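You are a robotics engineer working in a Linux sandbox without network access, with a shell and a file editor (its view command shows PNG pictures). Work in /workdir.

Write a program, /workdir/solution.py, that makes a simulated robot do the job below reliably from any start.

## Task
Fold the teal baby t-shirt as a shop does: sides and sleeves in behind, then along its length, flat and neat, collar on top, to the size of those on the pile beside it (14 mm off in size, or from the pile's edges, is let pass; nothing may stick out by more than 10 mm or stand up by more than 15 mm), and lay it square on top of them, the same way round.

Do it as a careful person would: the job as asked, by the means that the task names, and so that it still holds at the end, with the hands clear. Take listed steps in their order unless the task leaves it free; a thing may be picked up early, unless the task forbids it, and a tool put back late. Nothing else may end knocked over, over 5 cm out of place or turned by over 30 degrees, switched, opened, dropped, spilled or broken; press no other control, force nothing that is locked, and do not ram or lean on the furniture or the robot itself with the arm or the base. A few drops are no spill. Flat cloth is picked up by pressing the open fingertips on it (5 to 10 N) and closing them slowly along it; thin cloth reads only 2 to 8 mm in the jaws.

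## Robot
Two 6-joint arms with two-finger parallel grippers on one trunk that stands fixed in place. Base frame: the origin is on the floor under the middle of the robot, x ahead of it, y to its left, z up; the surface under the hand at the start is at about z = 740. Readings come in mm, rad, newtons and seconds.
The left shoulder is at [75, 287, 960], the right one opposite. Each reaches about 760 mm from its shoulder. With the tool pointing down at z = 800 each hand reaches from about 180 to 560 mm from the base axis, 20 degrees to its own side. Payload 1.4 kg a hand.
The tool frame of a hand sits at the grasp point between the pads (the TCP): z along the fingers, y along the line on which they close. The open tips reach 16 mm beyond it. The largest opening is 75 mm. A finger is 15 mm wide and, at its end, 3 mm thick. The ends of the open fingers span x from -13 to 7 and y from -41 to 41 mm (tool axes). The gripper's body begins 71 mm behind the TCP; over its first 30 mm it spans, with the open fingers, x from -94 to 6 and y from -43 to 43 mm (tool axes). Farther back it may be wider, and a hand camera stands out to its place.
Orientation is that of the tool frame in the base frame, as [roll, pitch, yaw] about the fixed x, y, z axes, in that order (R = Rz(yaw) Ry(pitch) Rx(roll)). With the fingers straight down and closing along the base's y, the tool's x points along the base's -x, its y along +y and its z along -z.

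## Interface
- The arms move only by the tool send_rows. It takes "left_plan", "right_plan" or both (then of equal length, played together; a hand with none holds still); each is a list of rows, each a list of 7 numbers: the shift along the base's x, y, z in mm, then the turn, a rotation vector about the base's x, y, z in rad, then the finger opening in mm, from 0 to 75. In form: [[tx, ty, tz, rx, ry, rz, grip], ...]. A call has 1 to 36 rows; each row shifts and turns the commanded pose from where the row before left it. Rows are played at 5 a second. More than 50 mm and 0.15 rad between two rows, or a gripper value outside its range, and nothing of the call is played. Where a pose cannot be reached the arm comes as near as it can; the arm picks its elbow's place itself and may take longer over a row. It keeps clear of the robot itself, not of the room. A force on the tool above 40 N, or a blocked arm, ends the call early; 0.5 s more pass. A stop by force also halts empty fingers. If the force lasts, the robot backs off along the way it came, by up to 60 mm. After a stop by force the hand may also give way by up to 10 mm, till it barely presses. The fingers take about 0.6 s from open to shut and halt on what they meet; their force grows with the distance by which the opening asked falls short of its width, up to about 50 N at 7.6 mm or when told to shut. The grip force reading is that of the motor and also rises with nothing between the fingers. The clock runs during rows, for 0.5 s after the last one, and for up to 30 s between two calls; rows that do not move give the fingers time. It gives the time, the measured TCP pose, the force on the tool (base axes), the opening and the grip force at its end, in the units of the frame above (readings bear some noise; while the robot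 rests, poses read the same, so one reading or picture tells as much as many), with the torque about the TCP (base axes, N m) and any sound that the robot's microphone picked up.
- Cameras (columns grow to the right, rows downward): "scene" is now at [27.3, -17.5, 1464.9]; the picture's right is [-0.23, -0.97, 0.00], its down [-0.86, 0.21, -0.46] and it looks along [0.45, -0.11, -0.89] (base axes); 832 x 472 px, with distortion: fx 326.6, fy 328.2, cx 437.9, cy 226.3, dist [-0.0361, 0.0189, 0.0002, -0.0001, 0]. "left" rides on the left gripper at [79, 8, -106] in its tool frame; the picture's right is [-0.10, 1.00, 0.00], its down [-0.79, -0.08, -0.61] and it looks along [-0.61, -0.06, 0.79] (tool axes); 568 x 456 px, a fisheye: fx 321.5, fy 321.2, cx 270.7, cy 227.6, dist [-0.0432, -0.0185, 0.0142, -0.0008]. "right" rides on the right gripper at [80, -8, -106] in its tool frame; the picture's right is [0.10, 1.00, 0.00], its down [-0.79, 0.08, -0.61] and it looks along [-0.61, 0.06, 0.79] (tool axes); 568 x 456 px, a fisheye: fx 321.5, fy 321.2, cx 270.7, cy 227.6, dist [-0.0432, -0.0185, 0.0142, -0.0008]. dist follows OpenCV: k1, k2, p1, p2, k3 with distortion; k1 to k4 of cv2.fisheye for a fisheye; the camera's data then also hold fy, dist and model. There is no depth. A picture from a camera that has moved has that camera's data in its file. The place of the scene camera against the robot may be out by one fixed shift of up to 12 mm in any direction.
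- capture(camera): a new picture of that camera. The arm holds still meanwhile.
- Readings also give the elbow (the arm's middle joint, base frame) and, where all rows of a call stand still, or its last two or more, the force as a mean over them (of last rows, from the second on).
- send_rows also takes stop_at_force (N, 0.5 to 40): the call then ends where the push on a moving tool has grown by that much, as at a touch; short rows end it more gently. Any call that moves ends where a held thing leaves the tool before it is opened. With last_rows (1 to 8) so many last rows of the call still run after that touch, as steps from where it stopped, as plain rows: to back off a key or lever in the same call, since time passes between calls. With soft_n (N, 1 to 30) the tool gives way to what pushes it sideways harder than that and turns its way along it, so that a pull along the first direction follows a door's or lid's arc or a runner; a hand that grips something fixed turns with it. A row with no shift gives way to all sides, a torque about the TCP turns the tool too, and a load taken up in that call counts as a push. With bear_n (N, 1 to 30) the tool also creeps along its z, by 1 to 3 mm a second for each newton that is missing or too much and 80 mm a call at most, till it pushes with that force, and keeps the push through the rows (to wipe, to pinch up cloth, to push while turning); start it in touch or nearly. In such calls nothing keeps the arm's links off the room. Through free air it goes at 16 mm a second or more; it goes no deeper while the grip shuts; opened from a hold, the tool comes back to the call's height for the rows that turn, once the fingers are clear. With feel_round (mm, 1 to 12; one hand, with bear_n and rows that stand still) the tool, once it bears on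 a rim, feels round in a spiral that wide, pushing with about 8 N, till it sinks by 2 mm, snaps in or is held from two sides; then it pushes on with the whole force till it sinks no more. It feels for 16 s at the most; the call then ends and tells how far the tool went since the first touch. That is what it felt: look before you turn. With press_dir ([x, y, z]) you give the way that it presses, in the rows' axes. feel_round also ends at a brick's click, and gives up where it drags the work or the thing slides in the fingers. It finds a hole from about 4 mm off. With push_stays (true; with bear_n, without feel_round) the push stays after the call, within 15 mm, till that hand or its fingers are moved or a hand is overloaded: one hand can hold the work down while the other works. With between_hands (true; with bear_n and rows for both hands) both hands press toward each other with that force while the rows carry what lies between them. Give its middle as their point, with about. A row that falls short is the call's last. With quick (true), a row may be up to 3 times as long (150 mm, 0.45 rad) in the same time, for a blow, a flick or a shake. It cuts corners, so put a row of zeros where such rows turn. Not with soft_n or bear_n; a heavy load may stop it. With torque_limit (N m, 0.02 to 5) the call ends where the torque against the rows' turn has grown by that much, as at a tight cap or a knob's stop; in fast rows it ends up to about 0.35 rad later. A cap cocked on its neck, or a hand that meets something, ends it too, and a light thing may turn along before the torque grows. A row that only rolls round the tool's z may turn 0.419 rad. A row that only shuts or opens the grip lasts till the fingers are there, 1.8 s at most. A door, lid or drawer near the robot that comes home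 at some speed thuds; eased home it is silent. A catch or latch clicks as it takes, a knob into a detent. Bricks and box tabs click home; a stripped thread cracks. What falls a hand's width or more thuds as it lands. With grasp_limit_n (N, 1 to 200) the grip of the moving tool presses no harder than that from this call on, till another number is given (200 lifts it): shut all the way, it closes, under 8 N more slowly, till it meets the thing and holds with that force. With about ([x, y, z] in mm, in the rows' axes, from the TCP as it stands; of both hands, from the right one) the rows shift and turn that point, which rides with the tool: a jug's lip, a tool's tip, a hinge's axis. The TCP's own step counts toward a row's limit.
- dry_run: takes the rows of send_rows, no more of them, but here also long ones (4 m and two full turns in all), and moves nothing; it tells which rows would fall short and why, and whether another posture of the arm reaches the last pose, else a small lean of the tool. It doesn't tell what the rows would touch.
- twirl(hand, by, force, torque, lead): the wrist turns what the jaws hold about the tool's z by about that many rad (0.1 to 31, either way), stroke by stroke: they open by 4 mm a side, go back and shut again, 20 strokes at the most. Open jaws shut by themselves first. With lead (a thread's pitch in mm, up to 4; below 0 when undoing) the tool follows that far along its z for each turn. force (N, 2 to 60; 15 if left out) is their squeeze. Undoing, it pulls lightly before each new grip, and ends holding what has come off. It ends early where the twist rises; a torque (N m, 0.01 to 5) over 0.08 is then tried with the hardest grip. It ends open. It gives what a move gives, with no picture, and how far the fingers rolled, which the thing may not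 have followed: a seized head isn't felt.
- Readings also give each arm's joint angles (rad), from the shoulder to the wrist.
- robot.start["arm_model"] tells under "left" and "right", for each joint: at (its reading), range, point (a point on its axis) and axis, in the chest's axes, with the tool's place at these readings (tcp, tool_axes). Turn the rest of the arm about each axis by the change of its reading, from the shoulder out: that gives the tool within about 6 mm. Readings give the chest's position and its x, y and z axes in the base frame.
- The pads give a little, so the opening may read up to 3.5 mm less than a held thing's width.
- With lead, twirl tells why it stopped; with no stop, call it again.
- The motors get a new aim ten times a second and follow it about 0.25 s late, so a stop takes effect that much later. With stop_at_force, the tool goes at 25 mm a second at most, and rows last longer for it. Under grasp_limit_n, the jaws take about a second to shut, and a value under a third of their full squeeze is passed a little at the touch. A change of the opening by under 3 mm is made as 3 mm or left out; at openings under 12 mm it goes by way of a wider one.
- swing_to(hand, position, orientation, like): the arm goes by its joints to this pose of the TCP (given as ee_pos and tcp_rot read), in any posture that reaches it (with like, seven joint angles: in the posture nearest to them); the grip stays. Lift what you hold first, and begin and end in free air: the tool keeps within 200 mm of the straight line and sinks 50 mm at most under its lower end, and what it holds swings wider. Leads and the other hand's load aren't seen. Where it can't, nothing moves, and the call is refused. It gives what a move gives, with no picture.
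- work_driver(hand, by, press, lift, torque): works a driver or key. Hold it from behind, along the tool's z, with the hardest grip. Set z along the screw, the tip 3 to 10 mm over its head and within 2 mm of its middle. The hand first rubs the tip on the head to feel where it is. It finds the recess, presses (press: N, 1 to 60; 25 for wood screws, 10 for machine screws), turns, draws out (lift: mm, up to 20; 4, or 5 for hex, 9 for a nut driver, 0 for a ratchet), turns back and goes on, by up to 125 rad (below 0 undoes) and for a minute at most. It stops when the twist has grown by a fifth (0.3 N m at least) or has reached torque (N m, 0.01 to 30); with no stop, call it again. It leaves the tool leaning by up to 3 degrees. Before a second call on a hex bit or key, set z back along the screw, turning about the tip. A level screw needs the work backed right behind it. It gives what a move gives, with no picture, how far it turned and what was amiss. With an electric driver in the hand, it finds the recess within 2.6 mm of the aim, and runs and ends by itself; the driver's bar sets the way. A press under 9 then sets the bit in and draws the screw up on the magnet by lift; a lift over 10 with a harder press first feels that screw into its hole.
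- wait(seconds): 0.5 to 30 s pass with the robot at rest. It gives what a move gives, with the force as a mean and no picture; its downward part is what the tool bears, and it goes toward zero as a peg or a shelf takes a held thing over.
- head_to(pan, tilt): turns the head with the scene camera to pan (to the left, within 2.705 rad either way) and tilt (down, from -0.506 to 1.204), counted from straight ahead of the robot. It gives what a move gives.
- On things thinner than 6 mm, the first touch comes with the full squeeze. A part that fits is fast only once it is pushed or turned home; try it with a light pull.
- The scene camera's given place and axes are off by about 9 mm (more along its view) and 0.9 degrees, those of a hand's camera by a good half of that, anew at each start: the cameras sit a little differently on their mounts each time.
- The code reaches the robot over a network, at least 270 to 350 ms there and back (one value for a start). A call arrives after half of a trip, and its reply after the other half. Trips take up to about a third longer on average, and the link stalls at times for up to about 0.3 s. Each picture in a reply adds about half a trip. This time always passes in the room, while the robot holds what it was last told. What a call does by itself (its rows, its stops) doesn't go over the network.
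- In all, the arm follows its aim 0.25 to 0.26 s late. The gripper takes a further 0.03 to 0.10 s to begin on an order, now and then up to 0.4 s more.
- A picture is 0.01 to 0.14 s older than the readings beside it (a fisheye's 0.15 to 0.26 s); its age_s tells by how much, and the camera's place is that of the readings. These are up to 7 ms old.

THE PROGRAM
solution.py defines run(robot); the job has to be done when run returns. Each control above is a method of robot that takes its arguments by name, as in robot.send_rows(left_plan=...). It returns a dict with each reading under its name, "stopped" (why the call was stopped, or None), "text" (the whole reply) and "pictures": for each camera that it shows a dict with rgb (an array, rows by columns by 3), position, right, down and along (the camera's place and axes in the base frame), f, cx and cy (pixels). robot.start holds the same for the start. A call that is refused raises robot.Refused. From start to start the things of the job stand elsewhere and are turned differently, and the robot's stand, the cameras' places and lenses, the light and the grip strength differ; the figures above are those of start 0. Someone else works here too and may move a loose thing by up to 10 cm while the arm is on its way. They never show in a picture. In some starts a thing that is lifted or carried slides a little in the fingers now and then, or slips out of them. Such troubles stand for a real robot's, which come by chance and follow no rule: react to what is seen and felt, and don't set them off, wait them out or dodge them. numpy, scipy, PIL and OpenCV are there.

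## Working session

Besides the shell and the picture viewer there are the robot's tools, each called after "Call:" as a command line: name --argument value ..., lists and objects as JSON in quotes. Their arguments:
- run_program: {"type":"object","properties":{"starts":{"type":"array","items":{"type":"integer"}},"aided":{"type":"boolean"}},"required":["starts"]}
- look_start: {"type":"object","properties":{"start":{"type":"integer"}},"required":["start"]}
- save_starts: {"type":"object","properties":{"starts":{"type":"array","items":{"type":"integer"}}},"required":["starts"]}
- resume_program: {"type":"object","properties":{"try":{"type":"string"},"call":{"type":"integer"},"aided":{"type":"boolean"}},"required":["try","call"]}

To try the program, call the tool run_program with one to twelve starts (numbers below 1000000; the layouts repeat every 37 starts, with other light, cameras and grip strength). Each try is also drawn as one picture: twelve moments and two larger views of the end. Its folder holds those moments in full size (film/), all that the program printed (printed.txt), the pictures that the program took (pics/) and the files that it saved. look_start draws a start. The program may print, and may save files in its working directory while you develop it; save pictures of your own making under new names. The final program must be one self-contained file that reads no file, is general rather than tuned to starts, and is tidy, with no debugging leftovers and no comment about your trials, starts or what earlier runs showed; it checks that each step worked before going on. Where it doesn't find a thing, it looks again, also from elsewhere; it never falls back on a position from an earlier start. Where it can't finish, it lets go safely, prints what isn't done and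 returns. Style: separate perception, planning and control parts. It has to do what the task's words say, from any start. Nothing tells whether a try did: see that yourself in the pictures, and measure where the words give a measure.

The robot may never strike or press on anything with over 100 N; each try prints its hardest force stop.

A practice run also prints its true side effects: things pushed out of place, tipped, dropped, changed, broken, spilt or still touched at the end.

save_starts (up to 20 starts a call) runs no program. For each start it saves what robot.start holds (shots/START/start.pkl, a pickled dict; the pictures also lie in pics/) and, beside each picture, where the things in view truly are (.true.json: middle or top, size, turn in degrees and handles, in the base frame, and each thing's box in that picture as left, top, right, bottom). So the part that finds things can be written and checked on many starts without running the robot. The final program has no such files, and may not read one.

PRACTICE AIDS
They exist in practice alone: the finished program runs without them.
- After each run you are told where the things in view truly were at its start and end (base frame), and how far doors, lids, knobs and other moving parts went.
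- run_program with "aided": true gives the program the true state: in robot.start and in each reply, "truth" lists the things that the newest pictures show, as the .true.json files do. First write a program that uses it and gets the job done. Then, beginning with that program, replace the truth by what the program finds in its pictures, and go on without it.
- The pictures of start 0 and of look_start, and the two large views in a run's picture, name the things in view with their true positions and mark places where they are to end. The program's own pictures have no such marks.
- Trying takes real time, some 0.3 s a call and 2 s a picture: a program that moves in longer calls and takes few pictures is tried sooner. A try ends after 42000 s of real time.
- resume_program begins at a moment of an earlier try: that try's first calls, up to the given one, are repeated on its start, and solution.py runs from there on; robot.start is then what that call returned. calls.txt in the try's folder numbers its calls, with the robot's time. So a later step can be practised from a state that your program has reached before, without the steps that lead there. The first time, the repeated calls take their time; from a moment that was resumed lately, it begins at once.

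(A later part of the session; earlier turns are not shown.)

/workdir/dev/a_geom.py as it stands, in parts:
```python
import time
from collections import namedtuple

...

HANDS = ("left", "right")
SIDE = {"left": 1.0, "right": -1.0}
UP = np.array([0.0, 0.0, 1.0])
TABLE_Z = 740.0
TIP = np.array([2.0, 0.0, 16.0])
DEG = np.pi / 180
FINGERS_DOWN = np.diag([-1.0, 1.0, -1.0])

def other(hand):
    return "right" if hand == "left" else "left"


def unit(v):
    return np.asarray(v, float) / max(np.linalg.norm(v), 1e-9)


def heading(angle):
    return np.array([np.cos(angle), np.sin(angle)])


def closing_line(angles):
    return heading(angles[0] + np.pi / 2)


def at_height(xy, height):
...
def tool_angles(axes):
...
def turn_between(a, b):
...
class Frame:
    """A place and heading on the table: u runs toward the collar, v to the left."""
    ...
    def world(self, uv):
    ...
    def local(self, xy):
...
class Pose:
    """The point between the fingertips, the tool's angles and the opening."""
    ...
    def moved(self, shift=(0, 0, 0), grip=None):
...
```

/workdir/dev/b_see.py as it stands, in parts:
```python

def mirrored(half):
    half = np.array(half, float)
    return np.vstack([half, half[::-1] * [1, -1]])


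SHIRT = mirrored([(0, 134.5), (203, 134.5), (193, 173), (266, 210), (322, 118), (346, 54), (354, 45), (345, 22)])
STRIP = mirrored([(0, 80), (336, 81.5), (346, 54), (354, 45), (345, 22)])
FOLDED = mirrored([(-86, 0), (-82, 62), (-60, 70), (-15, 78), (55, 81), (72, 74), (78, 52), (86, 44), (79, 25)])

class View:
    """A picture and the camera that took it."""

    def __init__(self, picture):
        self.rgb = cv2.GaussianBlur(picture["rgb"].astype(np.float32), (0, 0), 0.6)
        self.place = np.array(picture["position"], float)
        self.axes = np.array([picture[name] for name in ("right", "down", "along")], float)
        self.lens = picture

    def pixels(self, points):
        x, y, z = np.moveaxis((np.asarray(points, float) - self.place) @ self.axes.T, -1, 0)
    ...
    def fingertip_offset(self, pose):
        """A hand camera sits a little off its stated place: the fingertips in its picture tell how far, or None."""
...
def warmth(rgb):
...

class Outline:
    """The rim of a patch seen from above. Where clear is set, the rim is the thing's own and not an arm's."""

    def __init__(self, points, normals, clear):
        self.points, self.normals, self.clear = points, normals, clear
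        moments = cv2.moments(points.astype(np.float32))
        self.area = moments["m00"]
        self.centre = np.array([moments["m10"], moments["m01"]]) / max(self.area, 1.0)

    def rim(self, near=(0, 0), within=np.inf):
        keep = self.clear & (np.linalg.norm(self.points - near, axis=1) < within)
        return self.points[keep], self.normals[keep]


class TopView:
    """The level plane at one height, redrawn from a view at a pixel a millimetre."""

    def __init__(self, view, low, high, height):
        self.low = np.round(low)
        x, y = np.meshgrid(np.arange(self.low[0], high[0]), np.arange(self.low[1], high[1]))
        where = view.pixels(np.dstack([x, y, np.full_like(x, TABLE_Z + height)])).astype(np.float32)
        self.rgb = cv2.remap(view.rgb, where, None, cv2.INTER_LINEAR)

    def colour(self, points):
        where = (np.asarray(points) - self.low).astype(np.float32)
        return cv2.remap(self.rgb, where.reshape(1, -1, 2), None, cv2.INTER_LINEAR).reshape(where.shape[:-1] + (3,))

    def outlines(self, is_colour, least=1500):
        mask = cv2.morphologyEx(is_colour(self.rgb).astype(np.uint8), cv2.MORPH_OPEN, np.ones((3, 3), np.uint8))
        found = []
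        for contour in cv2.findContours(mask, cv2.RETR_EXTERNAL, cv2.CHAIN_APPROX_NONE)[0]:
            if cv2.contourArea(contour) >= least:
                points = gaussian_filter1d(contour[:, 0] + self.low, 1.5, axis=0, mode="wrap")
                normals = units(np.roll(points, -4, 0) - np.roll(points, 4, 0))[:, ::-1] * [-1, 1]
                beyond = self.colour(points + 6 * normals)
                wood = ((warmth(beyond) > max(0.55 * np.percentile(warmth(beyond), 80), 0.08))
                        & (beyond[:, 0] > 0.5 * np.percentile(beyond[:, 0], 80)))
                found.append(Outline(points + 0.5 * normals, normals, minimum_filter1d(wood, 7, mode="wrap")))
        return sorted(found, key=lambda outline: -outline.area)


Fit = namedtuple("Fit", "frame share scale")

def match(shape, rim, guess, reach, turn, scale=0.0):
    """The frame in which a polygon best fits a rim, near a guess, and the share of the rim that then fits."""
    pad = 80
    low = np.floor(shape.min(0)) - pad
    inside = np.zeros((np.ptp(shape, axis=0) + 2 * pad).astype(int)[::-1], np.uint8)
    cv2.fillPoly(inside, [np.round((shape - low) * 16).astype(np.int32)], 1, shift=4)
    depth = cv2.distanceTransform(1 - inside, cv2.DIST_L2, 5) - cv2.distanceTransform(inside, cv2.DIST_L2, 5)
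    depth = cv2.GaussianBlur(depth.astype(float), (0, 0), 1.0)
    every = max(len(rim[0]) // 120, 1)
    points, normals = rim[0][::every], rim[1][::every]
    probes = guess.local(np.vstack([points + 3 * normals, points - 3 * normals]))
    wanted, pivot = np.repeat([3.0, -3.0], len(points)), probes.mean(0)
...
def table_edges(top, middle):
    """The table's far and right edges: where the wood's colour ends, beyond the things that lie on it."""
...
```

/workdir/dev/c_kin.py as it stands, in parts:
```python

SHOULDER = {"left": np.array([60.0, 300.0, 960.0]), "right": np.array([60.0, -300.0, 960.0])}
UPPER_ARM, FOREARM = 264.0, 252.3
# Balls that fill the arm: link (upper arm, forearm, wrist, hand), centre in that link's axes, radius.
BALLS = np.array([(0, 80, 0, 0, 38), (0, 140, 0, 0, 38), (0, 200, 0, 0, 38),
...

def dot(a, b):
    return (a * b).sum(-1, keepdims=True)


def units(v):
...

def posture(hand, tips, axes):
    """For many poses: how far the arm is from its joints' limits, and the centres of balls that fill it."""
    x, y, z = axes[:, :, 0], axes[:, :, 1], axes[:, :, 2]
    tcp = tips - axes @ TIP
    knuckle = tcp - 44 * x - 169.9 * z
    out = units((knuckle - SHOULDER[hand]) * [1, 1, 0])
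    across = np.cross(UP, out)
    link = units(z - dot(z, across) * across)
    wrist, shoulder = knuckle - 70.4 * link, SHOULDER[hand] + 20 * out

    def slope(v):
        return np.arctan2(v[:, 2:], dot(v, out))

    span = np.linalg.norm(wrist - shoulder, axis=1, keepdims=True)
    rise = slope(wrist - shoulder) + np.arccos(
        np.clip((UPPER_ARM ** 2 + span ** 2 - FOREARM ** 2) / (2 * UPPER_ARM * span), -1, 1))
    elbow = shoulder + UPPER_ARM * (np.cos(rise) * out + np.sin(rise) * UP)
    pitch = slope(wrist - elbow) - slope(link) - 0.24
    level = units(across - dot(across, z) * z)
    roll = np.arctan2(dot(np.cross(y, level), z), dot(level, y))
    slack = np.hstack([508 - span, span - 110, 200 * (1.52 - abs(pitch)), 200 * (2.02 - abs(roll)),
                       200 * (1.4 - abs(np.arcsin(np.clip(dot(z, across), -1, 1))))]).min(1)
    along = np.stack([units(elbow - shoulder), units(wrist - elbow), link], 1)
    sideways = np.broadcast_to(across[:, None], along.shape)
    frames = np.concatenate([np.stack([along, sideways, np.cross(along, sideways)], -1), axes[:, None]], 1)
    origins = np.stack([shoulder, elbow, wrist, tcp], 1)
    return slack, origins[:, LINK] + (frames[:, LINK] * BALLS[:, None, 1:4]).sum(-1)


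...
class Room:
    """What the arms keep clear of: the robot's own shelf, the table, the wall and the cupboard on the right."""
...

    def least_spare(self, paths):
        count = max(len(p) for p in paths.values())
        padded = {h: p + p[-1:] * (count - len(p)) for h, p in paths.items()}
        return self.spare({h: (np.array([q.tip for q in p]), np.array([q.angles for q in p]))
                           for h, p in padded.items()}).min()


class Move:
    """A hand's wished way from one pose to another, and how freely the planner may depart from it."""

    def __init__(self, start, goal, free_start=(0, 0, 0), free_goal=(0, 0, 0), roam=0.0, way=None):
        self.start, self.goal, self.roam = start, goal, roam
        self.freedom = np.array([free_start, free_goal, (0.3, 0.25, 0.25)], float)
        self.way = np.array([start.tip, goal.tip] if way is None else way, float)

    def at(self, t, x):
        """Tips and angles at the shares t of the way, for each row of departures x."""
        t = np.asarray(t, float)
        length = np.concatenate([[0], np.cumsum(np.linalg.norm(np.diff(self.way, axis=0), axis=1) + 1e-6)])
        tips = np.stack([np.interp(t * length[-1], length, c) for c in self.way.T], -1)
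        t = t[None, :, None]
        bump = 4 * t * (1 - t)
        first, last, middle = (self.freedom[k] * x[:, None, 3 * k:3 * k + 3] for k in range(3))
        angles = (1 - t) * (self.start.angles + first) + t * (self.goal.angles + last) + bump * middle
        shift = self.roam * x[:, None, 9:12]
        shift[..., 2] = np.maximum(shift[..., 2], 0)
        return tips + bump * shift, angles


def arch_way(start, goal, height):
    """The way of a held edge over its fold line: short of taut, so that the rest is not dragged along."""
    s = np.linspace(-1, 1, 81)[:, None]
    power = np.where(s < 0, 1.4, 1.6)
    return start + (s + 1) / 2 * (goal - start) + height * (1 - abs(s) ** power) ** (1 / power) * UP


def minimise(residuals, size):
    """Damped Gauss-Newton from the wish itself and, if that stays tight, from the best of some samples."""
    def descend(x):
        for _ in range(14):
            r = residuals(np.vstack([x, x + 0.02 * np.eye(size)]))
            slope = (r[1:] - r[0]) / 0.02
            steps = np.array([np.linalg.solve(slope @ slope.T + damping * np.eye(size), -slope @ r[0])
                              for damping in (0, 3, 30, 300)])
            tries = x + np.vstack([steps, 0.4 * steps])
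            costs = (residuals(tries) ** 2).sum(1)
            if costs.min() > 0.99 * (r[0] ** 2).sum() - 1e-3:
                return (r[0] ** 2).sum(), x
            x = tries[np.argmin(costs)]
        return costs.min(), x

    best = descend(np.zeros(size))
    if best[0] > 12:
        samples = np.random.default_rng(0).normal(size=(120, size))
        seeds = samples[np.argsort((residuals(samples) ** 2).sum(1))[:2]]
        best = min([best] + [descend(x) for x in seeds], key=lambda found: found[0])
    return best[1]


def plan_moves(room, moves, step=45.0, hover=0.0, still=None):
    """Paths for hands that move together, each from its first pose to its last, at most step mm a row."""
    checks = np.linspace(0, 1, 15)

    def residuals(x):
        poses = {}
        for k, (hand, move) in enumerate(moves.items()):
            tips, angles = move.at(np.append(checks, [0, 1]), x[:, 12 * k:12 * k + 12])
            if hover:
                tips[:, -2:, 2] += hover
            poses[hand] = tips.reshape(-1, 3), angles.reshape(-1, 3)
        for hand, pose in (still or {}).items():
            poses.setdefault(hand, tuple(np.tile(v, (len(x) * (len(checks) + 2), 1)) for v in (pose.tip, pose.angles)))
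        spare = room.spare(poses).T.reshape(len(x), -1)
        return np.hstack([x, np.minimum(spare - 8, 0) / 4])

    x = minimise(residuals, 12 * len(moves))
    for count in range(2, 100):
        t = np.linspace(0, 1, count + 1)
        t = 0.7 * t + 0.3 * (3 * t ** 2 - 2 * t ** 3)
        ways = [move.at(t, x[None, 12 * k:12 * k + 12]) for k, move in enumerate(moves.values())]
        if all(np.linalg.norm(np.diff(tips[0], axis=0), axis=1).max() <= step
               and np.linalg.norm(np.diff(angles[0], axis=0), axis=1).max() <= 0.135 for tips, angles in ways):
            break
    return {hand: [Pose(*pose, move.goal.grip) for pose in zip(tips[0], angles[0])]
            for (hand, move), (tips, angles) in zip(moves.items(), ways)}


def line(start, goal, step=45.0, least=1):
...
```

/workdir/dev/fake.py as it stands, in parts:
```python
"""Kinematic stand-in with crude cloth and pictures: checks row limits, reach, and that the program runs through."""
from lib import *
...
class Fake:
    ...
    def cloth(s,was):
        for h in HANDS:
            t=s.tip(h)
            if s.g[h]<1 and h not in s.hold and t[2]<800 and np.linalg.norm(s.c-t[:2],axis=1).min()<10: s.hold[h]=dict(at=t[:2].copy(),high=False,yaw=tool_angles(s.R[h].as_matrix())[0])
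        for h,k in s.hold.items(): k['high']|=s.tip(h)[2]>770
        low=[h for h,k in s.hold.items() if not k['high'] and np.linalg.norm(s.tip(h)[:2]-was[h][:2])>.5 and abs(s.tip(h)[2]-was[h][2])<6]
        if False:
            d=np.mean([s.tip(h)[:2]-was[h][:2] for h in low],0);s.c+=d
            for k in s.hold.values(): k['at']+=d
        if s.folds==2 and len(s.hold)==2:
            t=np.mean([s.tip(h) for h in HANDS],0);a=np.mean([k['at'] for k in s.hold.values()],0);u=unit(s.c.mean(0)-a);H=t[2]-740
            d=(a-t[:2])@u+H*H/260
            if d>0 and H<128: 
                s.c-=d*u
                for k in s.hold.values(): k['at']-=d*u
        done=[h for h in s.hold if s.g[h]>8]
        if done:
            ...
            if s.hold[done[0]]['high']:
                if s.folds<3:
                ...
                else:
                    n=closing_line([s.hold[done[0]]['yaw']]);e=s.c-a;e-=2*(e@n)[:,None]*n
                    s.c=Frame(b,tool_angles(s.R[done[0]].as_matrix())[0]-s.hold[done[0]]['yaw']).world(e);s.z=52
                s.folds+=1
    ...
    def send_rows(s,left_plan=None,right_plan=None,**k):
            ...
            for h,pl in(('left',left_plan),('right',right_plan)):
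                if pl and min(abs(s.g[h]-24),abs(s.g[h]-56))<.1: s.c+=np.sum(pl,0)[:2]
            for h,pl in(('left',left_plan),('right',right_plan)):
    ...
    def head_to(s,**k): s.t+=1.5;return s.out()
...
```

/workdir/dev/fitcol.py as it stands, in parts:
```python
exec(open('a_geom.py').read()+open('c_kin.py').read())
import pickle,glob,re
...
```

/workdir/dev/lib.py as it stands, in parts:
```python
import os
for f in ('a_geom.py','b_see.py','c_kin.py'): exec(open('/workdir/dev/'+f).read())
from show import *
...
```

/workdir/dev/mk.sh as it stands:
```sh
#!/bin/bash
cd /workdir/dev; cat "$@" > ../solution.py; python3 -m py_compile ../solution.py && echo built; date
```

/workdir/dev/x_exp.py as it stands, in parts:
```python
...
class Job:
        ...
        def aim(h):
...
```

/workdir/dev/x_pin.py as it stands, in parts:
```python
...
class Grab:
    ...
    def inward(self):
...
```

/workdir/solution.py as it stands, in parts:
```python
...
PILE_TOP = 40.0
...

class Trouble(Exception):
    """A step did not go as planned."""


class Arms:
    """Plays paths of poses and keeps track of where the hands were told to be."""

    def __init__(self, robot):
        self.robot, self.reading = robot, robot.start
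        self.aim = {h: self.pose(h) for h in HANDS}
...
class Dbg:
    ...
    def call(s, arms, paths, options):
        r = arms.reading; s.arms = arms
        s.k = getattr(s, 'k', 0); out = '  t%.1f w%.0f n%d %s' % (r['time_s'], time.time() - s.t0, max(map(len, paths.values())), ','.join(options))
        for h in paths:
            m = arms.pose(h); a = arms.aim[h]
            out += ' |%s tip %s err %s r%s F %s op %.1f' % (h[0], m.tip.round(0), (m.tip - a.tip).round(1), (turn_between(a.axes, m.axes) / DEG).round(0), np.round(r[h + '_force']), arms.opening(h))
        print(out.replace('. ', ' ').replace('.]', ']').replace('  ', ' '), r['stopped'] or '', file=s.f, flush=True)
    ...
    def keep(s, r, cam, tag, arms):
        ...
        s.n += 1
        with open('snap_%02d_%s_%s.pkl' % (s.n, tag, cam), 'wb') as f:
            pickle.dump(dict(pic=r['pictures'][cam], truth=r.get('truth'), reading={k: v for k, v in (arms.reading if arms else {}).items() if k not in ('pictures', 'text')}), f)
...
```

```bash
cd /workdir/dev; mkdir -p old2; cp a_geom.py b_see.py c_kin.py d_plan.py e_ctl.py j_job.py x_res.py old2/
python3 - <<'E'
s=open('a_geom.py').read()
s=s.replace('import time\nfrom collections','''"""Folds a baby t-shirt as a shop does and lays it on the pile beside it.

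The shirt lies face down with its collar away from the robot. Both hands fold in one side, then the other, and then
bring the hem up to the collar. The left hand slides this packet alongside the pile, rolls it over onto the pile so
that the collar is on top, and pats it flat. Lengths are in mm, angles in rad.
"""
import time  # DEV
from collections''')
s=s.replace('HANDS = ("left"','# ---------------------------------------------------------------------------------------------------- geometry\n\nHANDS = ("left"')
s=s.replace('TABLE_Z = 740.0\n','TABLE_Z = 740.0\nPILE_TOP = 40.0\n')
s=s.replace('''def other(hand):''','''class Trouble(Exception):
    """The job cannot go on."""


class Again(Trouble):
    """A step did not work, but may be begun anew."""


def other(hand):''')
s=s.replace('''def unit(v):
    return np.asarray(v, float) / max(np.linalg.norm(v), 1e-9)
''','''def unit(v):
    return np.asarray(v, float) / np.maximum(np.linalg.norm(v, axis=-1, keepdims=True), 1e-9)


def dot(a, b):
    return (a * b).sum(-1, keepdims=True)


def level(xy):
    return np.array([xy[0], xy[1], 0.0])
''')
open('a_geom.py','w').write(s)

s=open('b_see.py').read().replace('units(','unit(')
s=s.replace('\n\ndef mirrored','\n\n# -------------------------------------------------------------------------------------------------- perception\n\ndef mirrored',1)
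s=s.replace('''

class View:''','''PILE_SIZE = np.array([178.0, 163.0])
TABLE_AREA = (100, -420), (880, 650)
HEAD_POSES = (0.2, 1.05), (0.55, 1.0), (-0.2, 1.0)


class View:''',1)
a=s.index('class Outline:');b=s.index('class TopView:')
s=s[:a]+'''class Patch:
    """A coloured thing seen from above: the outline of its largest piece, and the points and outward normals of
    all its rim that is its own and not that of an arm in front of it."""

    def __init__(self, outline, points, normals):
        self.outline, self.points, self.normals = outline, points, normals
        self.centre = centroid(outline)

    def rim(self, keep=slice(None)):
        return self.points[keep], self.normals[keep]

    def box(self, angle):
        """The frame and size of the smallest box around it, headed as near to this angle as may be."""
        middle, _, degrees = cv2.minAreaRect(self.outline.astype(np.float32))
        frame = Frame(middle, angle + (degrees * DEG - angle + np.pi / 4) % (np.pi / 2) - np.pi / 4)
        return frame, np.ptp(frame.local(self.outline), axis=0)

    def crease(self, frame, side):
        """How far one side's edge lies from the shirt's middle, near the hem and near the shoulder (nan if hidden)."""
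        u, v = (frame.local(self.points) * [1, SIDE[side]]).T
        on_edge = (SIDE[side] * self.normals @ frame.v > 0.9) & (v > 40)
        stretches = [v[on_edge & (low < u) & (u < high)] for low, high in ((8, 100), (235, 325))]
        return np.array([np.median(found) if len(found) > 10 else np.nan for found in stretches])


def centroid(polygon):
    moments = cv2.moments(polygon.astype(np.float32))
    return np.array([moments["m10"], moments["m01"]]) / moments["m00"]


'''+s[b:]
a=s.index('    def outlines(');b=s.index('Fit = namedtuple')
s=s[:a]+'''    def patch(self, is_colour):
        mask = cv2.morphologyEx(is_colour(self.rgb).astype(np.uint8), cv2.MORPH_OPEN, np.ones((3, 3), np.uint8))
        contours = cv2.findContours(mask, cv2.RETR_EXTERNAL, cv2.CHAIN_APPROX_NONE)[0]
        pieces = []
        for contour in sorted(contours, key=cv2.contourArea, reverse=True):
            if cv2.contourArea(contour) > (300 if pieces else 1500):
                points = gaussian_filter1d(contour[:, 0] + self.low, 1.5, axis=0, mode="wrap")
                normals = unit(np.roll(points, -4, 0) - np.roll(points, 4, 0))[:, ::-1] * [-1, 1]
                pieces.append((points + 0.5 * normals, normals))
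        if not pieces:
            return None
        points, normals = map(np.vstack, zip(*pieces))
        beyond = self.colour(points + 5.5 * normals)
        wood = ((warmth(beyond) > max(0.55 * np.percentile(warmth(beyond), 80), 0.08))
                & (beyond[:, 0] > 0.5 * np.percentile(beyond[:, 0], 80)))
        own = minimum_filter1d(wood, 7, mode="wrap")
        return Patch(pieces[0][0], points[own], normals[own])


'''+s[b:]
s=s.replace('''    pad = 80
''','''    if len(rim[0]) < 30:
        return Fit(guess, 0.0, 1.0)
    pad = 80
''')
s+='''

class Eyes:
    """Takes the pictures and keeps what has been learnt about where the cameras really sit."""

    def __init__(self, robot):
        self.robot = robot
        self.shift = np.zeros(3)
        self.offsets = {hand: [] for hand in HANDS}
        robot.head_to(pan=HEAD_POSES[0][0], tilt=HEAD_POSES[0][1])

    def capture(self, camera):
        return View(DBG.snap(self.robot, camera)["pictures"][camera])  # DEV
        return View(self.robot.capture(camera=camera)["pictures"][camera])

    def find(self, is_colour, height, name):
        """The scene picture and the patch of this colour in it; the head turns elsewhere if it isn't there."""
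        for attempt in range(len(HEAD_POSES) + 1):
            if attempt:
                pan, tilt = HEAD_POSES[attempt % len(HEAD_POSES)]
                self.robot.head_to(pan=pan, tilt=tilt)
            view = self.capture("scene")
            view.place += self.shift
            patch = TopView(view, *TABLE_AREA, height).patch(is_colour)
            if patch:
                return view, patch
        raise Trouble(f"the {name} is not to be seen")

    def shirt(self, height):
        return self.find(is_teal, height, "teal shirt")[1]

    def pile(self):
        patch = self.find(is_yellow, PILE_TOP - 8, "pile")[1]
        outline = patch.outline
        normals = unit(np.roll(outline, -4, 0) - np.roll(outline, 4, 0))[:, ::-1] * [-1, 1]
        return match(FOLDED, (outline, normals), Frame(patch.centre, 0), 10, 0.8).frame

    def survey(self):
        """The flat shirt's frame and the table's edges. The shirt's known size gives the scene camera's height."""
        view, patch = self.find(is_teal, 3, "teal shirt")
        rough = match(SHIRT, patch.rim(), Frame(patch.centre - centroid(SHIRT), 0), 30, 0.6, 0.2)
        rise = (rough.scale - 1) * (view.place[2] - TABLE_Z) * UP
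        self.shift += rise
        view.place += rise
        top = TopView(view, *TABLE_AREA, 3)
        patch = top.patch(is_teal)
        fit = place_shape(SHIRT, patch, rough.frame.angle)
        if fit.share < 0.7:
            raise Trouble("the shirt does not lie flat and open")
        return fit.frame, np.array(table_edges(top, patch.centre))

    def hand_view(self, hand, pose):
        view = self.capture(hand)
        offset = view.fingertip_offset(pose)
        if offset is not None:
            self.offsets[hand].append(offset)
        if self.offsets[hand]:
            view.place += np.median(self.offsets[hand], 0) @ view.axes[:2]
        return view


def place_shape(shape, patch, angle):
    """Fits a shape to a patch that is seen whole, wherever it lies."""
    return match(shape, patch.rim(), Frame(patch.centre - Frame((0, 0), angle).world(centroid(shape)), angle), 25, 0.3)


def seen_from_hand(view, tip, height, shape, guess):
    """Fits a shape to the teal rim near the fingertips."""
    patch = TopView(view, tip[:2] - 140, tip[:2] + 140, height).patch(is_teal)
    if not patch:
        return Fit(guess, 0.0, 1.0)
    return match(shape, patch.rim(np.linalg.norm(patch.points - tip[:2], axis=1) < 115), guess, 45, 0.1, 0.03)
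'''
open('b_see.py','w').write(s)

s=open('c_kin.py').read()
a=s.index('def dot(a, b)');b=s.index('def posture')
s=s[:a]+s[b:]
s=s.replace('units(','unit(').replace('\n\nSHOULDER = ','\n\n# ---------------------------------------------------------------------------------------- planning: the arms\n\nSHOULDER = ',1)
s=s.replace('    level = unit(across - dot(across, z) * z)\n    roll = np.arctan2(dot(np.cross(y, level), z), dot(level, y))','    unrolled = unit(across - dot(across, z) * z)\n    roll = np.arctan2(dot(np.cross(y, unrolled), z), dot(unrolled, y))')
s=s.replace('''class Move:''','''def blend(way, t):
    """The weights of a way's points at the shares t of its length."""
    length = np.concatenate([[0], np.cumsum(np.linalg.norm(np.diff(way, axis=0), axis=1) + 1e-6)])
    return np.stack([np.interp(t * length[-1], length, column) for column in np.eye(len(way))], -1)


class Move:''')
s=s.replace("self.start, self.goal, self.roam = start, goal, roam","self.start, self.goal, self.roam, self.grip = start, goal, roam, goal.grip")
s=s.replace('''        t = np.asarray(t, float)
        length = np.concatenate([[0], np.cumsum(np.linalg.norm(np.diff(self.way, axis=0), axis=1) + 1e-6)])
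        tips = np.stack([np.interp(t * length[-1], length, c) for c in self.way.T], -1)
''','''        tips = blend(self.way, t) @ self.way
''')
a=s.index('def arch_way');b=s.index('def minimise')
s=s[:a]+'''class Track:
    """A fixed way with the tool's angles at each of its points, and the changes to them that the planner may make."""

    def __init__(self, way, angles, changes, grip):
        self.way, self.angles, self.grip = np.array(way, float), np.array(angles, float), grip
        self.changes = np.array([np.broadcast_to(change, self.angles.shape) for change in changes])

    def at(self, t, x):
        weights = blend(self.way, t)
        angles = self.angles + np.tensordot(x[:, :len(self.changes)], self.changes, 1)
        return np.tile(weights @ self.way, (len(x), 1, 1)), weights @ angles


'''+s[b:]
s=s.replace("Pose(*pose, move.goal.grip)","Pose(*pose, move.grip)")
a=s.index('\n    def least_spare');b=s.index('\n\ndef blend')
s=s[:a]+s[b:]
open('c_kin.py','w').write(s)
E
cat > d_plan.py <<'E'


# --------------------------------------------------------------------------------------- planning: the cloth

PARK = {"left": Pose([265, 420, 965], [30 * DEG, 0, 0], 40), "right": Pose([205, -235, 975], [0, 4 * DEG, 0], 40)}
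CREASE = np.array([77.0, 80.0])  # from the shirt's middle to a side fold, near the hem and near the shoulder
CREASE_AT = (50.0, 280.0)
CUFF_HOLD, CORNER_HOLD = np.array([252.0, 184.0]), np.array([26.0, 117.0])
HEM_DEPTH, HEM_GOAL = 19.0, 340.0
NEAREST_HEM = 222.0  # nearer than this, the robot's shelf is in the way of a hand at the hem
PILE_GAP = 25.0
# The held edge's way from beside the pile onto it: left of the pile's right edge, above its top, and the hand's tilt.
ROLL = np.array([(-171, -14, 3), (-140, 25, 12), (-90, 58, 22), (-25, 70, 34), (20, 84, 42), (55, 102, 49),
                 (85, 106, 54), (115, 90, 59), (135, 66, 63), (150, 40, 65), (158, 12, 66)], float)

# gap: of the outer fingertip from the rim; thick: the cloth under the inner one; holds: least reading of a good pinch.
Cloth = namedtuple("Cloth", "gap thick holds rim_height hover")
SINGLE, DOUBLE, PACKET = Cloth(9, 1.5, 1.0, 3, 23), Cloth(14, 3, 2.2, 3, 26), Cloth(12, 4, 4.2, 10, 40)


class Grab:
    """A pinch of an edge: the inner fingertip presses on the spot, the outer one sweeps in from beyond the rim."""

    def __init__(self, spot, inward, angles, outline, cloth):
        self.spot, self.cloth = np.array(spot, float), cloth
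        self.yaw, self.lean, self.tilt = angles[0], angles[1], 0.0
        self.sense = np.sign(closing_line(angles) @ inward)
        self.inward = level(self.sense * closing_line(angles))
        self.opening = 20.0
        while self.opening < 48 and any(
                cv2.pointPolygonTest(outline.astype(np.float32), self.spot - (self.opening + 1.5) * self.inward[:2]
                                     + beside * heading(self.yaw), True) > -cloth.gap for beside in (-6, 0, 6)):
            self.opening += 1

    def closing(self):
        return [Pose(at_height(self.spot, self.cloth.thick + grip / 2 * abs(np.sin(self.tilt)))
                     - self.inward * (grip / 2 + 1.5 + 0.1 * (self.opening - grip)),
                     [self.yaw, self.lean, self.sense * self.tilt], grip)
                for grip in np.linspace(self.opening, 0, int(self.opening / 5.2) + 1)]

    def bite_deeper(self):
        self.spot += 3 * self.inward[:2]
        self.opening += 4
        self.tilt -= 3 * DEG * (self.cloth is not PACKET)


def reflect(point, a, b):
    along, d = unit(np.subtract(b, a)), np.subtract(point, a)
    return a + 2 * (d @ along) * along - d


def fold_way(here, flat, goal, height):
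    """The way of a held edge over its fold line, from here on: short of taut, so that the rest is not dragged."""
    s = np.linspace(-1, 1, 81)[:, None]
    power = np.where(s < 0, 1.4, 1.6)
    way = flat + (s + 1) / 2 * (goal - flat) + height * (1 - abs(s) ** power) ** (1 / power) * UP
    return np.vstack([here, way[np.argmin(np.linalg.norm(way - here, axis=1)) + 3:]])


def side_holds(side):
    """Where the hands hold one side of the shirt, and how they are turned there: at the cuff and near the hem."""
    k = SIDE[side]
    return {side: (CUFF_HOLD * [1, k], k * 20 * DEG), other(side): (CORNER_HOLD * [1, k], k * 25 * DEG)}


def side_moves(side, frame, crease, bias, held=None):
    """Both hands take one side over the crease: from where they hold it, or else from where they should."""
    k, moves = SIDE[side], {}
    for hand, (uv, yaw) in side_holds(side).items():
        end = reflect(uv, *np.transpose([CREASE_AT, k * crease]))
        flat = at_height(frame.world(uv), 0) + bias[hand]
        goal = at_height(frame.world(end), 14 + (hand == side) + 3 * (hand == side == "right")) + bias[hand]
        start = held[hand] if held else Pose(flat + level(17 * k * closing_line([frame.angle + yaw])),
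                                             [frame.angle + yaw, 0, 0], 0)
        turn = 0.15 if hand == side else 0.35
        moves[hand] = Move(start, Pose(goal, [2 * frame.angle - start.angles[0], 0, k * 18 * DEG], 0),
                           (0, 0, 0) if held else (turn, 0.35, 0), (turn, 0.4, 0.3),
                           way=fold_way(start.tip, flat, goal, 0.42 * np.linalg.norm(uv - end)))
    return moves


def hem_angles(hand, frame, tilt=0.0):
    return [frame.angle - SIDE[hand] * 90 * DEG, 30 * DEG, -SIDE[hand] * tilt]


def hem_stances(frame, holds, bias):
    """How the hands stand to pinch the hem."""
    poses = {h: Pose(at_height(frame.world(uv - [15, 0]), 0) + bias[h], hem_angles(h, frame), 0)
             for h, uv in holds.items()}
    return {h: Move(p, p.moved(45 * UP), (0.12, 0.15, 0), (0.12, 0.15, 0)) for h, p in poses.items()}


def hem_lifts(frame, held):
    """The hem goes up and draws the shirt to where the collar is within reach. Also gives how far it is drawn."""
    back = np.mean([pose.tip[0] for pose in held.values()]) - 255
    moves = {}
    for hand, pose in held.items():
        top = pose.tip + level(-back * frame.u + 2 * SIDE[hand] * frame.v) + 124 * UP
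        moves[hand] = Move(pose, Pose(top, hem_angles(hand, frame), 0), free_goal=(0.15, 0.2, 0.3),
                           way=[pose.tip, pose.tip + 25 * UP, top])
    return moves, back + 55


def hem_moves(frame, holds, bias, held):
    """The hem goes over to the collar, with the hands a little farther apart to keep it taut."""
    moves = {}
    for hand, (u, v) in holds.items():
        flat = at_height(frame.world([u, v]), 0) + bias[hand]
        goal = at_height(frame.world([HEM_GOAL - u, v + 5 * SIDE[hand]]), 24) + bias[hand]
        moves[hand] = Move(held[hand], Pose(goal, hem_angles(hand, frame, 15 * DEG), 0), free_goal=(0.15, 0.2, 0.4),
                           way=fold_way(held[hand].tip, flat, goal, 0.45 * (HEM_GOAL - 2 * u)))
    return moves


def pressing_track(start, goal):
    """Both fingertips stay on the cloth, so the hand keeps one lean and turns only as the cloth is to turn."""
    return Track([start.tip, goal.tip], [start.angles, goal.angles], [(0.4, 0, 0), (0, 0.3, 0)], goal.grip)


def roll_track(packet, width, pile, bias):
    """The packet's right edge is rolled over to the pile's left edge. Its other edge stays on the table until the
    packet leans, which keeps the folds shut, and slides onto the pile while the hand bears most of the weight."""
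    along = pile.local(packet.origin)[0]
    scale = width / PILE_SIZE[1]
    places = [(along * (1 - 0.3 * (a > 100)), a * scale - width / 2) for a in ROLL[:, 0]]
    way = [at_height(packet.world([0, 14 - width / 2]), 4)]
    way += [at_height(pile.world(uv), PILE_TOP + b) for uv, b in zip(places, ROLL[:, 1])]
    way[1] = way[0] + level(4 * packet.v) + 22 * UP
    tilt = np.append(0, ROLL[:, 2])[:, None]
    early, late = np.clip(1 - tilt / 34, 0, 1), np.clip(tilt / 32 - 1, 0, 1)
    angles = (pile.angle + early * (packet.angle - pile.angle)) * [1, 0, 0] - tilt * DEG * UP
    changes = [(0, 25, 0), early * [-13, -13, 0], late * [25, -25, 0], tilt / 9 * UP, late * [4, 4, 0]]
    return Track(way + bias, angles, [np.multiply(change, DEG) for change in changes], 0)


def release_moves(grab, pose, opening, out):
    """The jaws open without lifting the cloth's edge, then sweep outward over it and rise."""
    across = grab.sense * pose.axes[:, 1]
    outward = unit(level(across))
    opens = [pose.moved(-across * (grip - 4) / 2 + outward * shift, grip)
             for grip, shift in ((0.55 * opening, 0.18 * opening), (opening, 0.4 * opening))]
    way = [opens[-1].tip + a * outward + b * UP for a, b in ((0, 0), (0.75 * out, 3), (out, 14), (out - 6, 42))]
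    return opens, Move(opens[-1], Pose(way[-1], pose.angles * [1, 1, 0.7], opening), free_goal=(0.1, 0.3, 0.5), way=way)
E
cat > e_ctl.py <<'E'


# ----------------------------------------------------------------------------------------------------- control

class Arms:
    """Plays paths of poses. bias: where a hand reads itself to be, less where its fingertips really are."""

    def __init__(self, robot):
        self.robot, self.reading = robot, robot.start
        self.aim = {h: self.pose(h) for h in HANDS}
        self.bias = {h: UP.copy() for h in HANDS}
        self.room = Room(900, -600)
        DBG.arms = self  # DEV

    def pose(self, hand):
        axes = Rotation.from_euler("xyz", self.reading[hand + "_tcp_rot"]).as_matrix()
        return Pose(self.reading[hand + "_ee_pos"] + axes @ TIP, tool_angles(axes), min(75.0, self.opening(hand)))

    def opening(self, hand):
        return float(self.reading[hand + "_opening"])

    def plan(self, moves, step=45.0, hover=0.0):
        return DBG.spare(self.room, plan_moves(self.room, moves, step, hover, self.aim))  # DEV
        return plan_moves(self.room, moves, step, hover, self.aim)

    def route(self, goals, starts=None):
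        """Free paths to these poses, clear of the room and of the other arm."""
        paths = self.plan({h: Move((starts or self.aim)[h], goal, roam=45.0) for h, goal in goals.items()})
        return {h: path[1:] for h, path in paths.items()}

    def play(self, paths, **options):
        """True if all rows were played; otherwise the aims are set to where the hands are."""
        dense = {h: [self.aim[h]] for h in paths}
        for k in range(max(len(path) for path in paths.values())):
            goals = {h: path[min(k, len(path) - 1)] for h, path in paths.items()}
            count = max(len(line(dense[h][-1], goal, 47.0)) for h, goal in goals.items())
            for h, goal in goals.items():
                dense[h] += line(dense[h][-1], goal, 47.0, count)
        rows = {h: [[*(b.tcp - a.tcp), *turn_between(a.axes, b.axes), float(np.clip(b.grip, 0, 75))]
                    for a, b in zip(path, path[1:])] for h, path in dense.items()}
        for first in range(0, len(next(iter(rows.values()))), 36):
            plans = {h + "_plan": np.array(r[first:first + 36]).tolist() for h, r in rows.items()}
            self.reading = self.robot.send_rows(**plans, **options)
            for h, path in dense.items():
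                self.aim[h] = path[min(first + 36, len(path) - 1)]
            DBG.call(self, dense, options)  # DEV
            if self.reading["stopped"] or "out of reach" in self.reading["text"]:
                for h in paths:
                    self.aim[h] = self.pose(h).moved(grip=self.aim[h].grip)
                return False
        return True

    def move(self, paths):
        if not self.play(paths):
            raise Again("a hand was stopped on its way")

    def bear(self, paths, force):
        """Plays the paths with the fingertips pressing down."""
        played = self.play(paths, bear_n=force, press_dir=[0, 0, -1])
        for h in paths:
            self.aim[h] = self.aim[h].moved((self.pose(h).tip[2] - 6 * played - self.aim[h].tip[2]) * UP)
        return played

    def park(self, hands=HANDS, rise=0.0):
        lifted = {h: self.aim[h].moved(rise * UP) for h in hands}
        way = self.route({h: PARK[h] for h in hands}, lifted)
        self.move({h: [lifted[h]] * (rise > 0) + way[h] for h in hands})

    def back_off(self):
        """Opens the hands where they are and takes them out of the way."""
        low = [h for h in HANDS if self.aim[h].tip[2] < TABLE_Z + 150]
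        self.play({h: [self.aim[h].moved(6 * UP, max(self.aim[h].grip, 24))] * 3 for h in HANDS})
        if low:
            self.play({h: line(self.aim[h], self.aim[h].moved(45 * UP), 15) for h in low})
        self.play(self.route(PARK))

    def hover(self, poses, height):
        way = self.route({h: p.moved(self.bias[h] + (height + 22) * UP) for h, p in poses.items()})
        self.move({h: way[h] + [p.moved(self.bias[h] + height * UP)] * 2 for h, p in poses.items()})

    def lower(self, poses, heights):
        self.move({h: [p.moved(self.bias[h] + z * UP) for z in heights] for h, p in poses.items()})

    def touch(self, hand):
        """Feels down for the surface and gives the height at which the hand reads it."""
        start = self.aim[hand]
        for _ in range(2):
            self.play({hand: line(self.aim[hand], start.moved(-29 * UP), 1.5)}, stop_at_force=12)
            if start.tip[2] - self.aim[hand].tip[2] > 3:
                break
        return self.pose(hand).tip[2]

    def pinch(self, grabs):
        """Presses the open fingertips on the cloth and closes them along it."""
        paths = {}
        for h, grab in grabs.items():
            poses = [p.moved(self.bias[h]) for p in grab.closing()]
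            paths[h] = poses[:1] * 4 + poses[1:] + [poses[-1].moved(0.3 * grab.inward)]
        if not self.bear(paths, 6):
            self.bear({h: [path[-1]] * 4 for h, path in paths.items()}, 6)
        for h, grab in grabs.items():
            self.bias[h][2] = self.pose(h).tip[2] - TABLE_Z - grab.cloth.thick

    def carry(self, paths):
        """Moves held cloth. If a hold is lost before most of the way is done, the cloth is laid back."""
        if self.play({h: path[1:] + path[-1:] for h, path in paths.items()}):
            if all(self.opening(h) > 0.5 for h in paths):
                return
        hand, path = next(iter(paths.items()))
        done = int(np.argmin([np.linalg.norm(p.tip - self.aim[hand].tip) for p in path]))
        DBG.p('CARRY STOPPED', done, len(path))  # DEV
        if done > 0.7 * len(path):
            self.play({h: path[done:] for h, path in paths.items()})
            return
        self.play({h: path[done::-1] for h, path in paths.items()})
        raise Again("the cloth slipped out of the fingers")

    def release(self, grabs, opening, out):
        steps = {h: release_moves(grab, self.aim[h], opening, out) for h, grab in grabs.items()}
        away = self.plan({h: move for h, (_, move) in steps.items()}, 14)
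        way = self.route({h: PARK[h] for h in grabs}, {h: away[h][-1] for h in grabs})
        if not self.play({h: steps[h][0] + away[h][1:] + way[h] for h in grabs}):
            self.back_off()

    def press_along(self, hand, start, goal, force):
        """Sets both fingertips on the cloth and takes it along from one pose to the other."""
        path = self.plan({hand: pressing_track(start, goal)}, 12, 40)[hand]
        way = self.route({hand: path[0].moved(50 * UP)})[hand]
        self.move({hand: way + [path[0].moved(z * UP) for z in (30, 15, 5)]})
        self.bear({hand: path[:1] * 5 + path[1:] + path[-1:]}, force)

    def press_on(self, hand, shift, turn, force):
        """Takes the pressed cloth on by a little more; the soft arm trails its aim."""
        tip = self.pose(hand).tip + level(shift + LAG * unit(shift) * min(np.linalg.norm(shift) / 4, 1))
        goal = Pose([*tip[:2], self.aim[hand].tip[2]], self.aim[hand].angles + [turn, 0, 0], self.aim[hand].grip)
        self.bear({hand: line(self.aim[hand], goal, 10, 2) + [goal]}, force)


LAG = 6.0
E
cat > j_job.py <<'E'


# ----------------------------------------------------------------------------------------------------- the job

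class Job:
    """frame: where the shirt lies. shape: its outline in that frame when it was last seen whole."""

    def __init__(self, robot):
        self.arms, self.eyes = Arms(robot), Eyes(robot)
        self.frame, self.shape = Frame((0, 0), 0), SHIRT
        self.crease = CREASE.copy()
        self.pile = self.size = None

    def steps(self):
        return [("finding the shirt", self.survey),
                ("folding in the left side", lambda: self.fold_side("left")),
                ("folding in the right side", lambda: self.fold_side("right")),
                ("folding the shirt along its length", self.fold_length),
                ("laying the shirt on the pile", self.lay_on_pile),
                ("patting the shirt flat and square", self.finish)]

    def attempt(self, step):
        for tries_left in (2, 1, 0):
            try:
                return step()
            except Again as reason:
                DBG.p('AGAIN', reason)  # DEV
                if not tries_left:
                    raise Trouble(reason) from reason
                self.arms.back_off()

    # Looking

    def locate(self, height=4):
        """Finds the shirt as it was last left, wherever it now lies."""
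        DBG.tag = 'locate'  # DEV
        patch = self.eyes.shirt(height)
        fit = place_shape(self.shape, patch, self.frame.angle)
        DBG.p('locate', self.frame.local(fit.frame.origin), fit.frame.angle / DEG, round(100 * fit.share))  # DEV
        if fit.share < 0.6:
            raise Trouble("the shirt does not lie as it should")
        self.frame, self.shape = fit.frame, fit.frame.local(patch.outline)
        return patch

    def follow(self, height, unchanged, guess=None, reach=25):
        """Follows the shirt by that part of its rim which has kept its shape, while the arms hide some of it."""
        patch, guess = self.eyes.shirt(height), guess or self.frame
        fit = match(self.shape, patch.rim(unchanged(*guess.local(patch.points).T)), guess, reach, 0.14)
        DBG.p('follow', DBG.tag, self.frame.local(fit.frame.origin), (fit.frame.angle - self.frame.angle) / DEG, round(100 * fit.share))  # DEV
        self.frame = fit.frame if fit.share > 0.6 else guess
        return patch

    def check_unmoved(self, height):
        fit = match(self.shape, self.eyes.shirt(height).rim(), self.frame, 25, 0.14)
        if fit.share < 0.5 or np.linalg.norm(fit.frame.origin - self.frame.origin) > 12:
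            raise Again("the shirt has moved")

    def offset_seen(self, hand, sight, shape, spot, height):
        """Where the hand's camera sees a spot of the shirt, less where it is taken to be; None if it is unsure."""
        bias = self.arms.bias[hand]
        fit = seen_from_hand(*sight, height + bias[2], shape, Frame(self.frame.origin + bias[:2], self.frame.angle))
        offset = fit.frame.world(self.frame.local(spot)) - spot
        DBG.p('   align', hand, offset, 'turn', (fit.frame.angle - self.frame.angle) / DEG, 'share', round(fit.share * 100), 'scale', round(fit.scale * 100), 'z', bias[2])  # DEV
        return offset if fit.share > 0.6 else None

    def sight(self, hand):
        DBG.tag = 'hover'  # DEV
        pose = self.arms.pose(hand)
        return self.eyes.hand_view(hand, pose), pose.tip

    def survey(self):
        """Finds the shirt and the table, and ties the scene camera to the arms by a look from the left hand."""
        arms = self.arms
        arms.park()
        DBG.tag = 'start'  # DEV
        self.frame, edges = self.eyes.survey()
        arms.room = Room(edges[0] - 25, edges[1])
        spot = self.frame.world([205, 150])
        wish = Pose(at_height(spot, 25), [self.frame.angle + 10 * DEG, -10 * DEG, 0], 40)
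        stance = arms.plan({"left": pressing_track(wish, wish)}, hover=35)["left"][0]
        arms.hover({"left": stance}, 5)
        offset = self.offset_seen("left", self.sight("left"), SHIRT, spot, 3)
        self.check_unmoved(3)
        if offset is None:
            raise Again("the hand's camera does not find the shirt")
        self.eyes.shift[:2] += offset
        arms.room = Room(*(edges + offset))
        DBG.p('shift', self.eyes.shift, 'room', edges + offset)  # DEV
        arms.park(["left"], 20)

    # Taking hold

    def take(self, grabs, shape):
        """Each hand finds its spot with its own camera, feels for the table and pinches until the jaws read cloth."""
        arms, cloth = self.arms, next(iter(grabs.values())).cloth
        stances = {h: grab.closing()[0] for h, grab in grabs.items()}
        arms.hover(stances, cloth.hover - cloth.thick)
        sights = {h: self.sight(h) for h in grabs}

        def align(hand):
            offset = self.offset_seen(hand, sights[hand], shape, grabs[hand].spot, cloth.rim_height)
            if offset is None or np.linalg.norm(offset - arms.bias[hand][:2]) > 25:
                return None
            change, arms.bias[hand][:2] = np.linalg.norm(offset - arms.bias[hand][:2]), offset
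            return change

        if None in [align(h) for h in grabs]:
            self.check_unmoved(cloth.rim_height)
        arms.lower(stances, (cloth.hover - cloth.thick - 2, cloth.hover - cloth.thick - 6, 9))
        empty = grabs
        for attempt in range(3):
            if attempt:
                for grab in empty.values():
                    grab.bite_deeper()
                stances = {h: grab.closing()[0] for h, grab in empty.items()}
                arms.move({h: [arms.aim[h].moved(9 * UP, 12)] for h in empty})
                arms.lower(stances, (cloth.hover - 8, cloth.hover - 8, 9))
            for h in empty:
                arms.bias[h][2] = arms.touch(h) - stances[h].tip[2]
            astray = {h: stances[h] for h in empty if not attempt and (align(h) or 0) > 3}
            if astray:
                arms.move({h: [arms.aim[h].moved(7 * UP)] + [p.moved(arms.bias[h] + z * UP) for z in (7, 4, 1)]
                           for h, p in astray.items()})
            arms.pinch(empty)
            DBG.pinched(self, empty, attempt)  # DEV
            empty = {h: grab for h, grab in empty.items() if not cloth.holds * (1 - 0.15 * attempt) <= arms.opening(h) < 18}
            if not empty:
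                return
        raise Again("the fingers get no hold of the cloth")

    # Folding

    def fold_side(self, side):
        arms, k = self.arms, SIDE[side]
        self.locate()

        def other_side(u, v):
            return k * v < 45

        loose = self.crease + [5, 9]
        paths = arms.plan(side_moves(side, self.frame, loose, arms.bias), 28, 45)
        grabs = {h: Grab(self.frame.world(uv), -k * self.frame.v, paths[h][0].angles, self.frame.world(SHIRT), SINGLE)
                 for h, (uv, _) in side_holds(side).items()}
        self.take(grabs, SHIRT)
        DBG.tag = 'pinched'  # DEV
        self.follow(4, other_side)
        arms.carry(arms.plan(side_moves(side, self.frame, loose, arms.bias, arms.aim), 24))
        DBG.tag = 'held'  # DEV
        excess = self.follow(4, other_side).crease(self.frame, side) - self.crease
        DBG.p('HELD', side, 'wish', self.crease, 'excess', excess, [arms.opening(h) for h in grabs])  # DEV
        near, far = np.clip(np.nan_to_num(np.where(np.isnan(excess), excess[::-1], excess), nan=3), -3, 14)
        pulls = {other(side): near, side: far}
        arms.play({h: line(arms.aim[h], arms.aim[h].moved(level(-2 * k * pull * self.frame.v)), 10, 2)
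                   for h, pull in pulls.items()})
        arms.release(grabs, 22, 22)
        DBG.tag = 'folded'  # DEV
        patch = self.follow(4, other_side)
        shape, crease = self.frame.local(patch.outline), patch.crease(self.frame, side)
        DBG.p('FOLDED', side, crease, 'max', (k * shape[:, 1]).max())  # DEV
        if (k * shape[:, 1]).max() > 110 or np.isnan(crease).any():
            raise Again("the side has not stayed folded")
        self.shape, self.crease = shape, np.clip(2 * CREASE - crease, CREASE - 8, CREASE + 10)

    def fold_length(self):
        arms = self.arms
        patch = self.locate()
        too_near = NEAREST_HEM - self.frame.world([[0, 70], [0, -70]])[:, 0].min()
        if too_near > 4:
            start = Pose(at_height(self.frame.world([230, 0]), 3) + arms.bias["left"], [self.frame.angle, 0, 0], 56)
            arms.press_along("left", start, start.moved(level((too_near + LAG + 3) * self.frame.u)), 4)
            arms.park(["left"], 45)
            patch = self.locate()
        frame = self.frame = match(STRIP, patch.rim(), self.frame, 20, 0.1).frame
        self.shape = frame.local(patch.outline)
        holds = {h: np.array([HEM_DEPTH, SIDE[h] * (np.nan_to_num(patch.crease(frame, h)[0], nan=CREASE[0]) - 15)])
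                 for h in HANDS}
        paths = arms.plan(hem_stances(frame, holds, arms.bias))
        grabs = {h: Grab(frame.world(holds[h]), frame.u, paths[h][0].angles, patch.outline, DOUBLE) for h in HANDS}
        self.take(grabs, self.shape)
        lifts, drawn = hem_lifts(frame, arms.aim)
        arms.carry(arms.plan(lifts, 30))
        DBG.tag = 'drawn'  # DEV
        self.follow(4, lambda u, v: u > 200, Frame(frame.world([-drawn, 0]), frame.angle), 50)
        arms.carry(arms.plan(hem_moves(self.frame, holds, arms.bias, arms.aim), 32, 20))
        DBG.look(self, 'hemheld')  # DEV
        arms.release(grabs, 26, 22)
        self.find_packet()
        if abs(self.size - PILE_SIZE).max() > 35:
            raise (Again if self.size[0] > 320 else Trouble)("the shirt has not come out at the size of the pile")

    # Stacking

    def find_packet(self, support=0.0):
        DBG.tag = 'packet'  # DEV
        patch = self.eyes.shirt(support + 12)
        self.frame, self.size = patch.box(self.frame.angle)
        self.shape = self.frame.local(patch.outline)
        DBG.p('PACKET', self.frame.origin, self.frame.angle / DEG, self.size)  # DEV
        return patch

    def bring_alongside(self):
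        """Slides the packet under two fingertips until it lies square beside the pile."""
        arms, hand = self.arms, "left"
        goal = Frame(self.pile.world([0, -(PILE_SIZE[1] + self.size[1]) / 2 - PILE_GAP]), self.pile.angle)

        def is_there(slack):
            return (np.all(abs(goal.local(self.frame.origin)) < slack * np.array([3, 7]))
                    and abs(goal.angle - self.frame.angle) < slack * 2.5 * DEG)

        if is_there(2):
            return True
        ahead = goal.origin + LAG * unit(goal.origin - self.frame.origin)
        start = Pose(at_height(self.frame.origin, 6) + arms.bias[hand], [self.frame.angle, 0, 0], 56)
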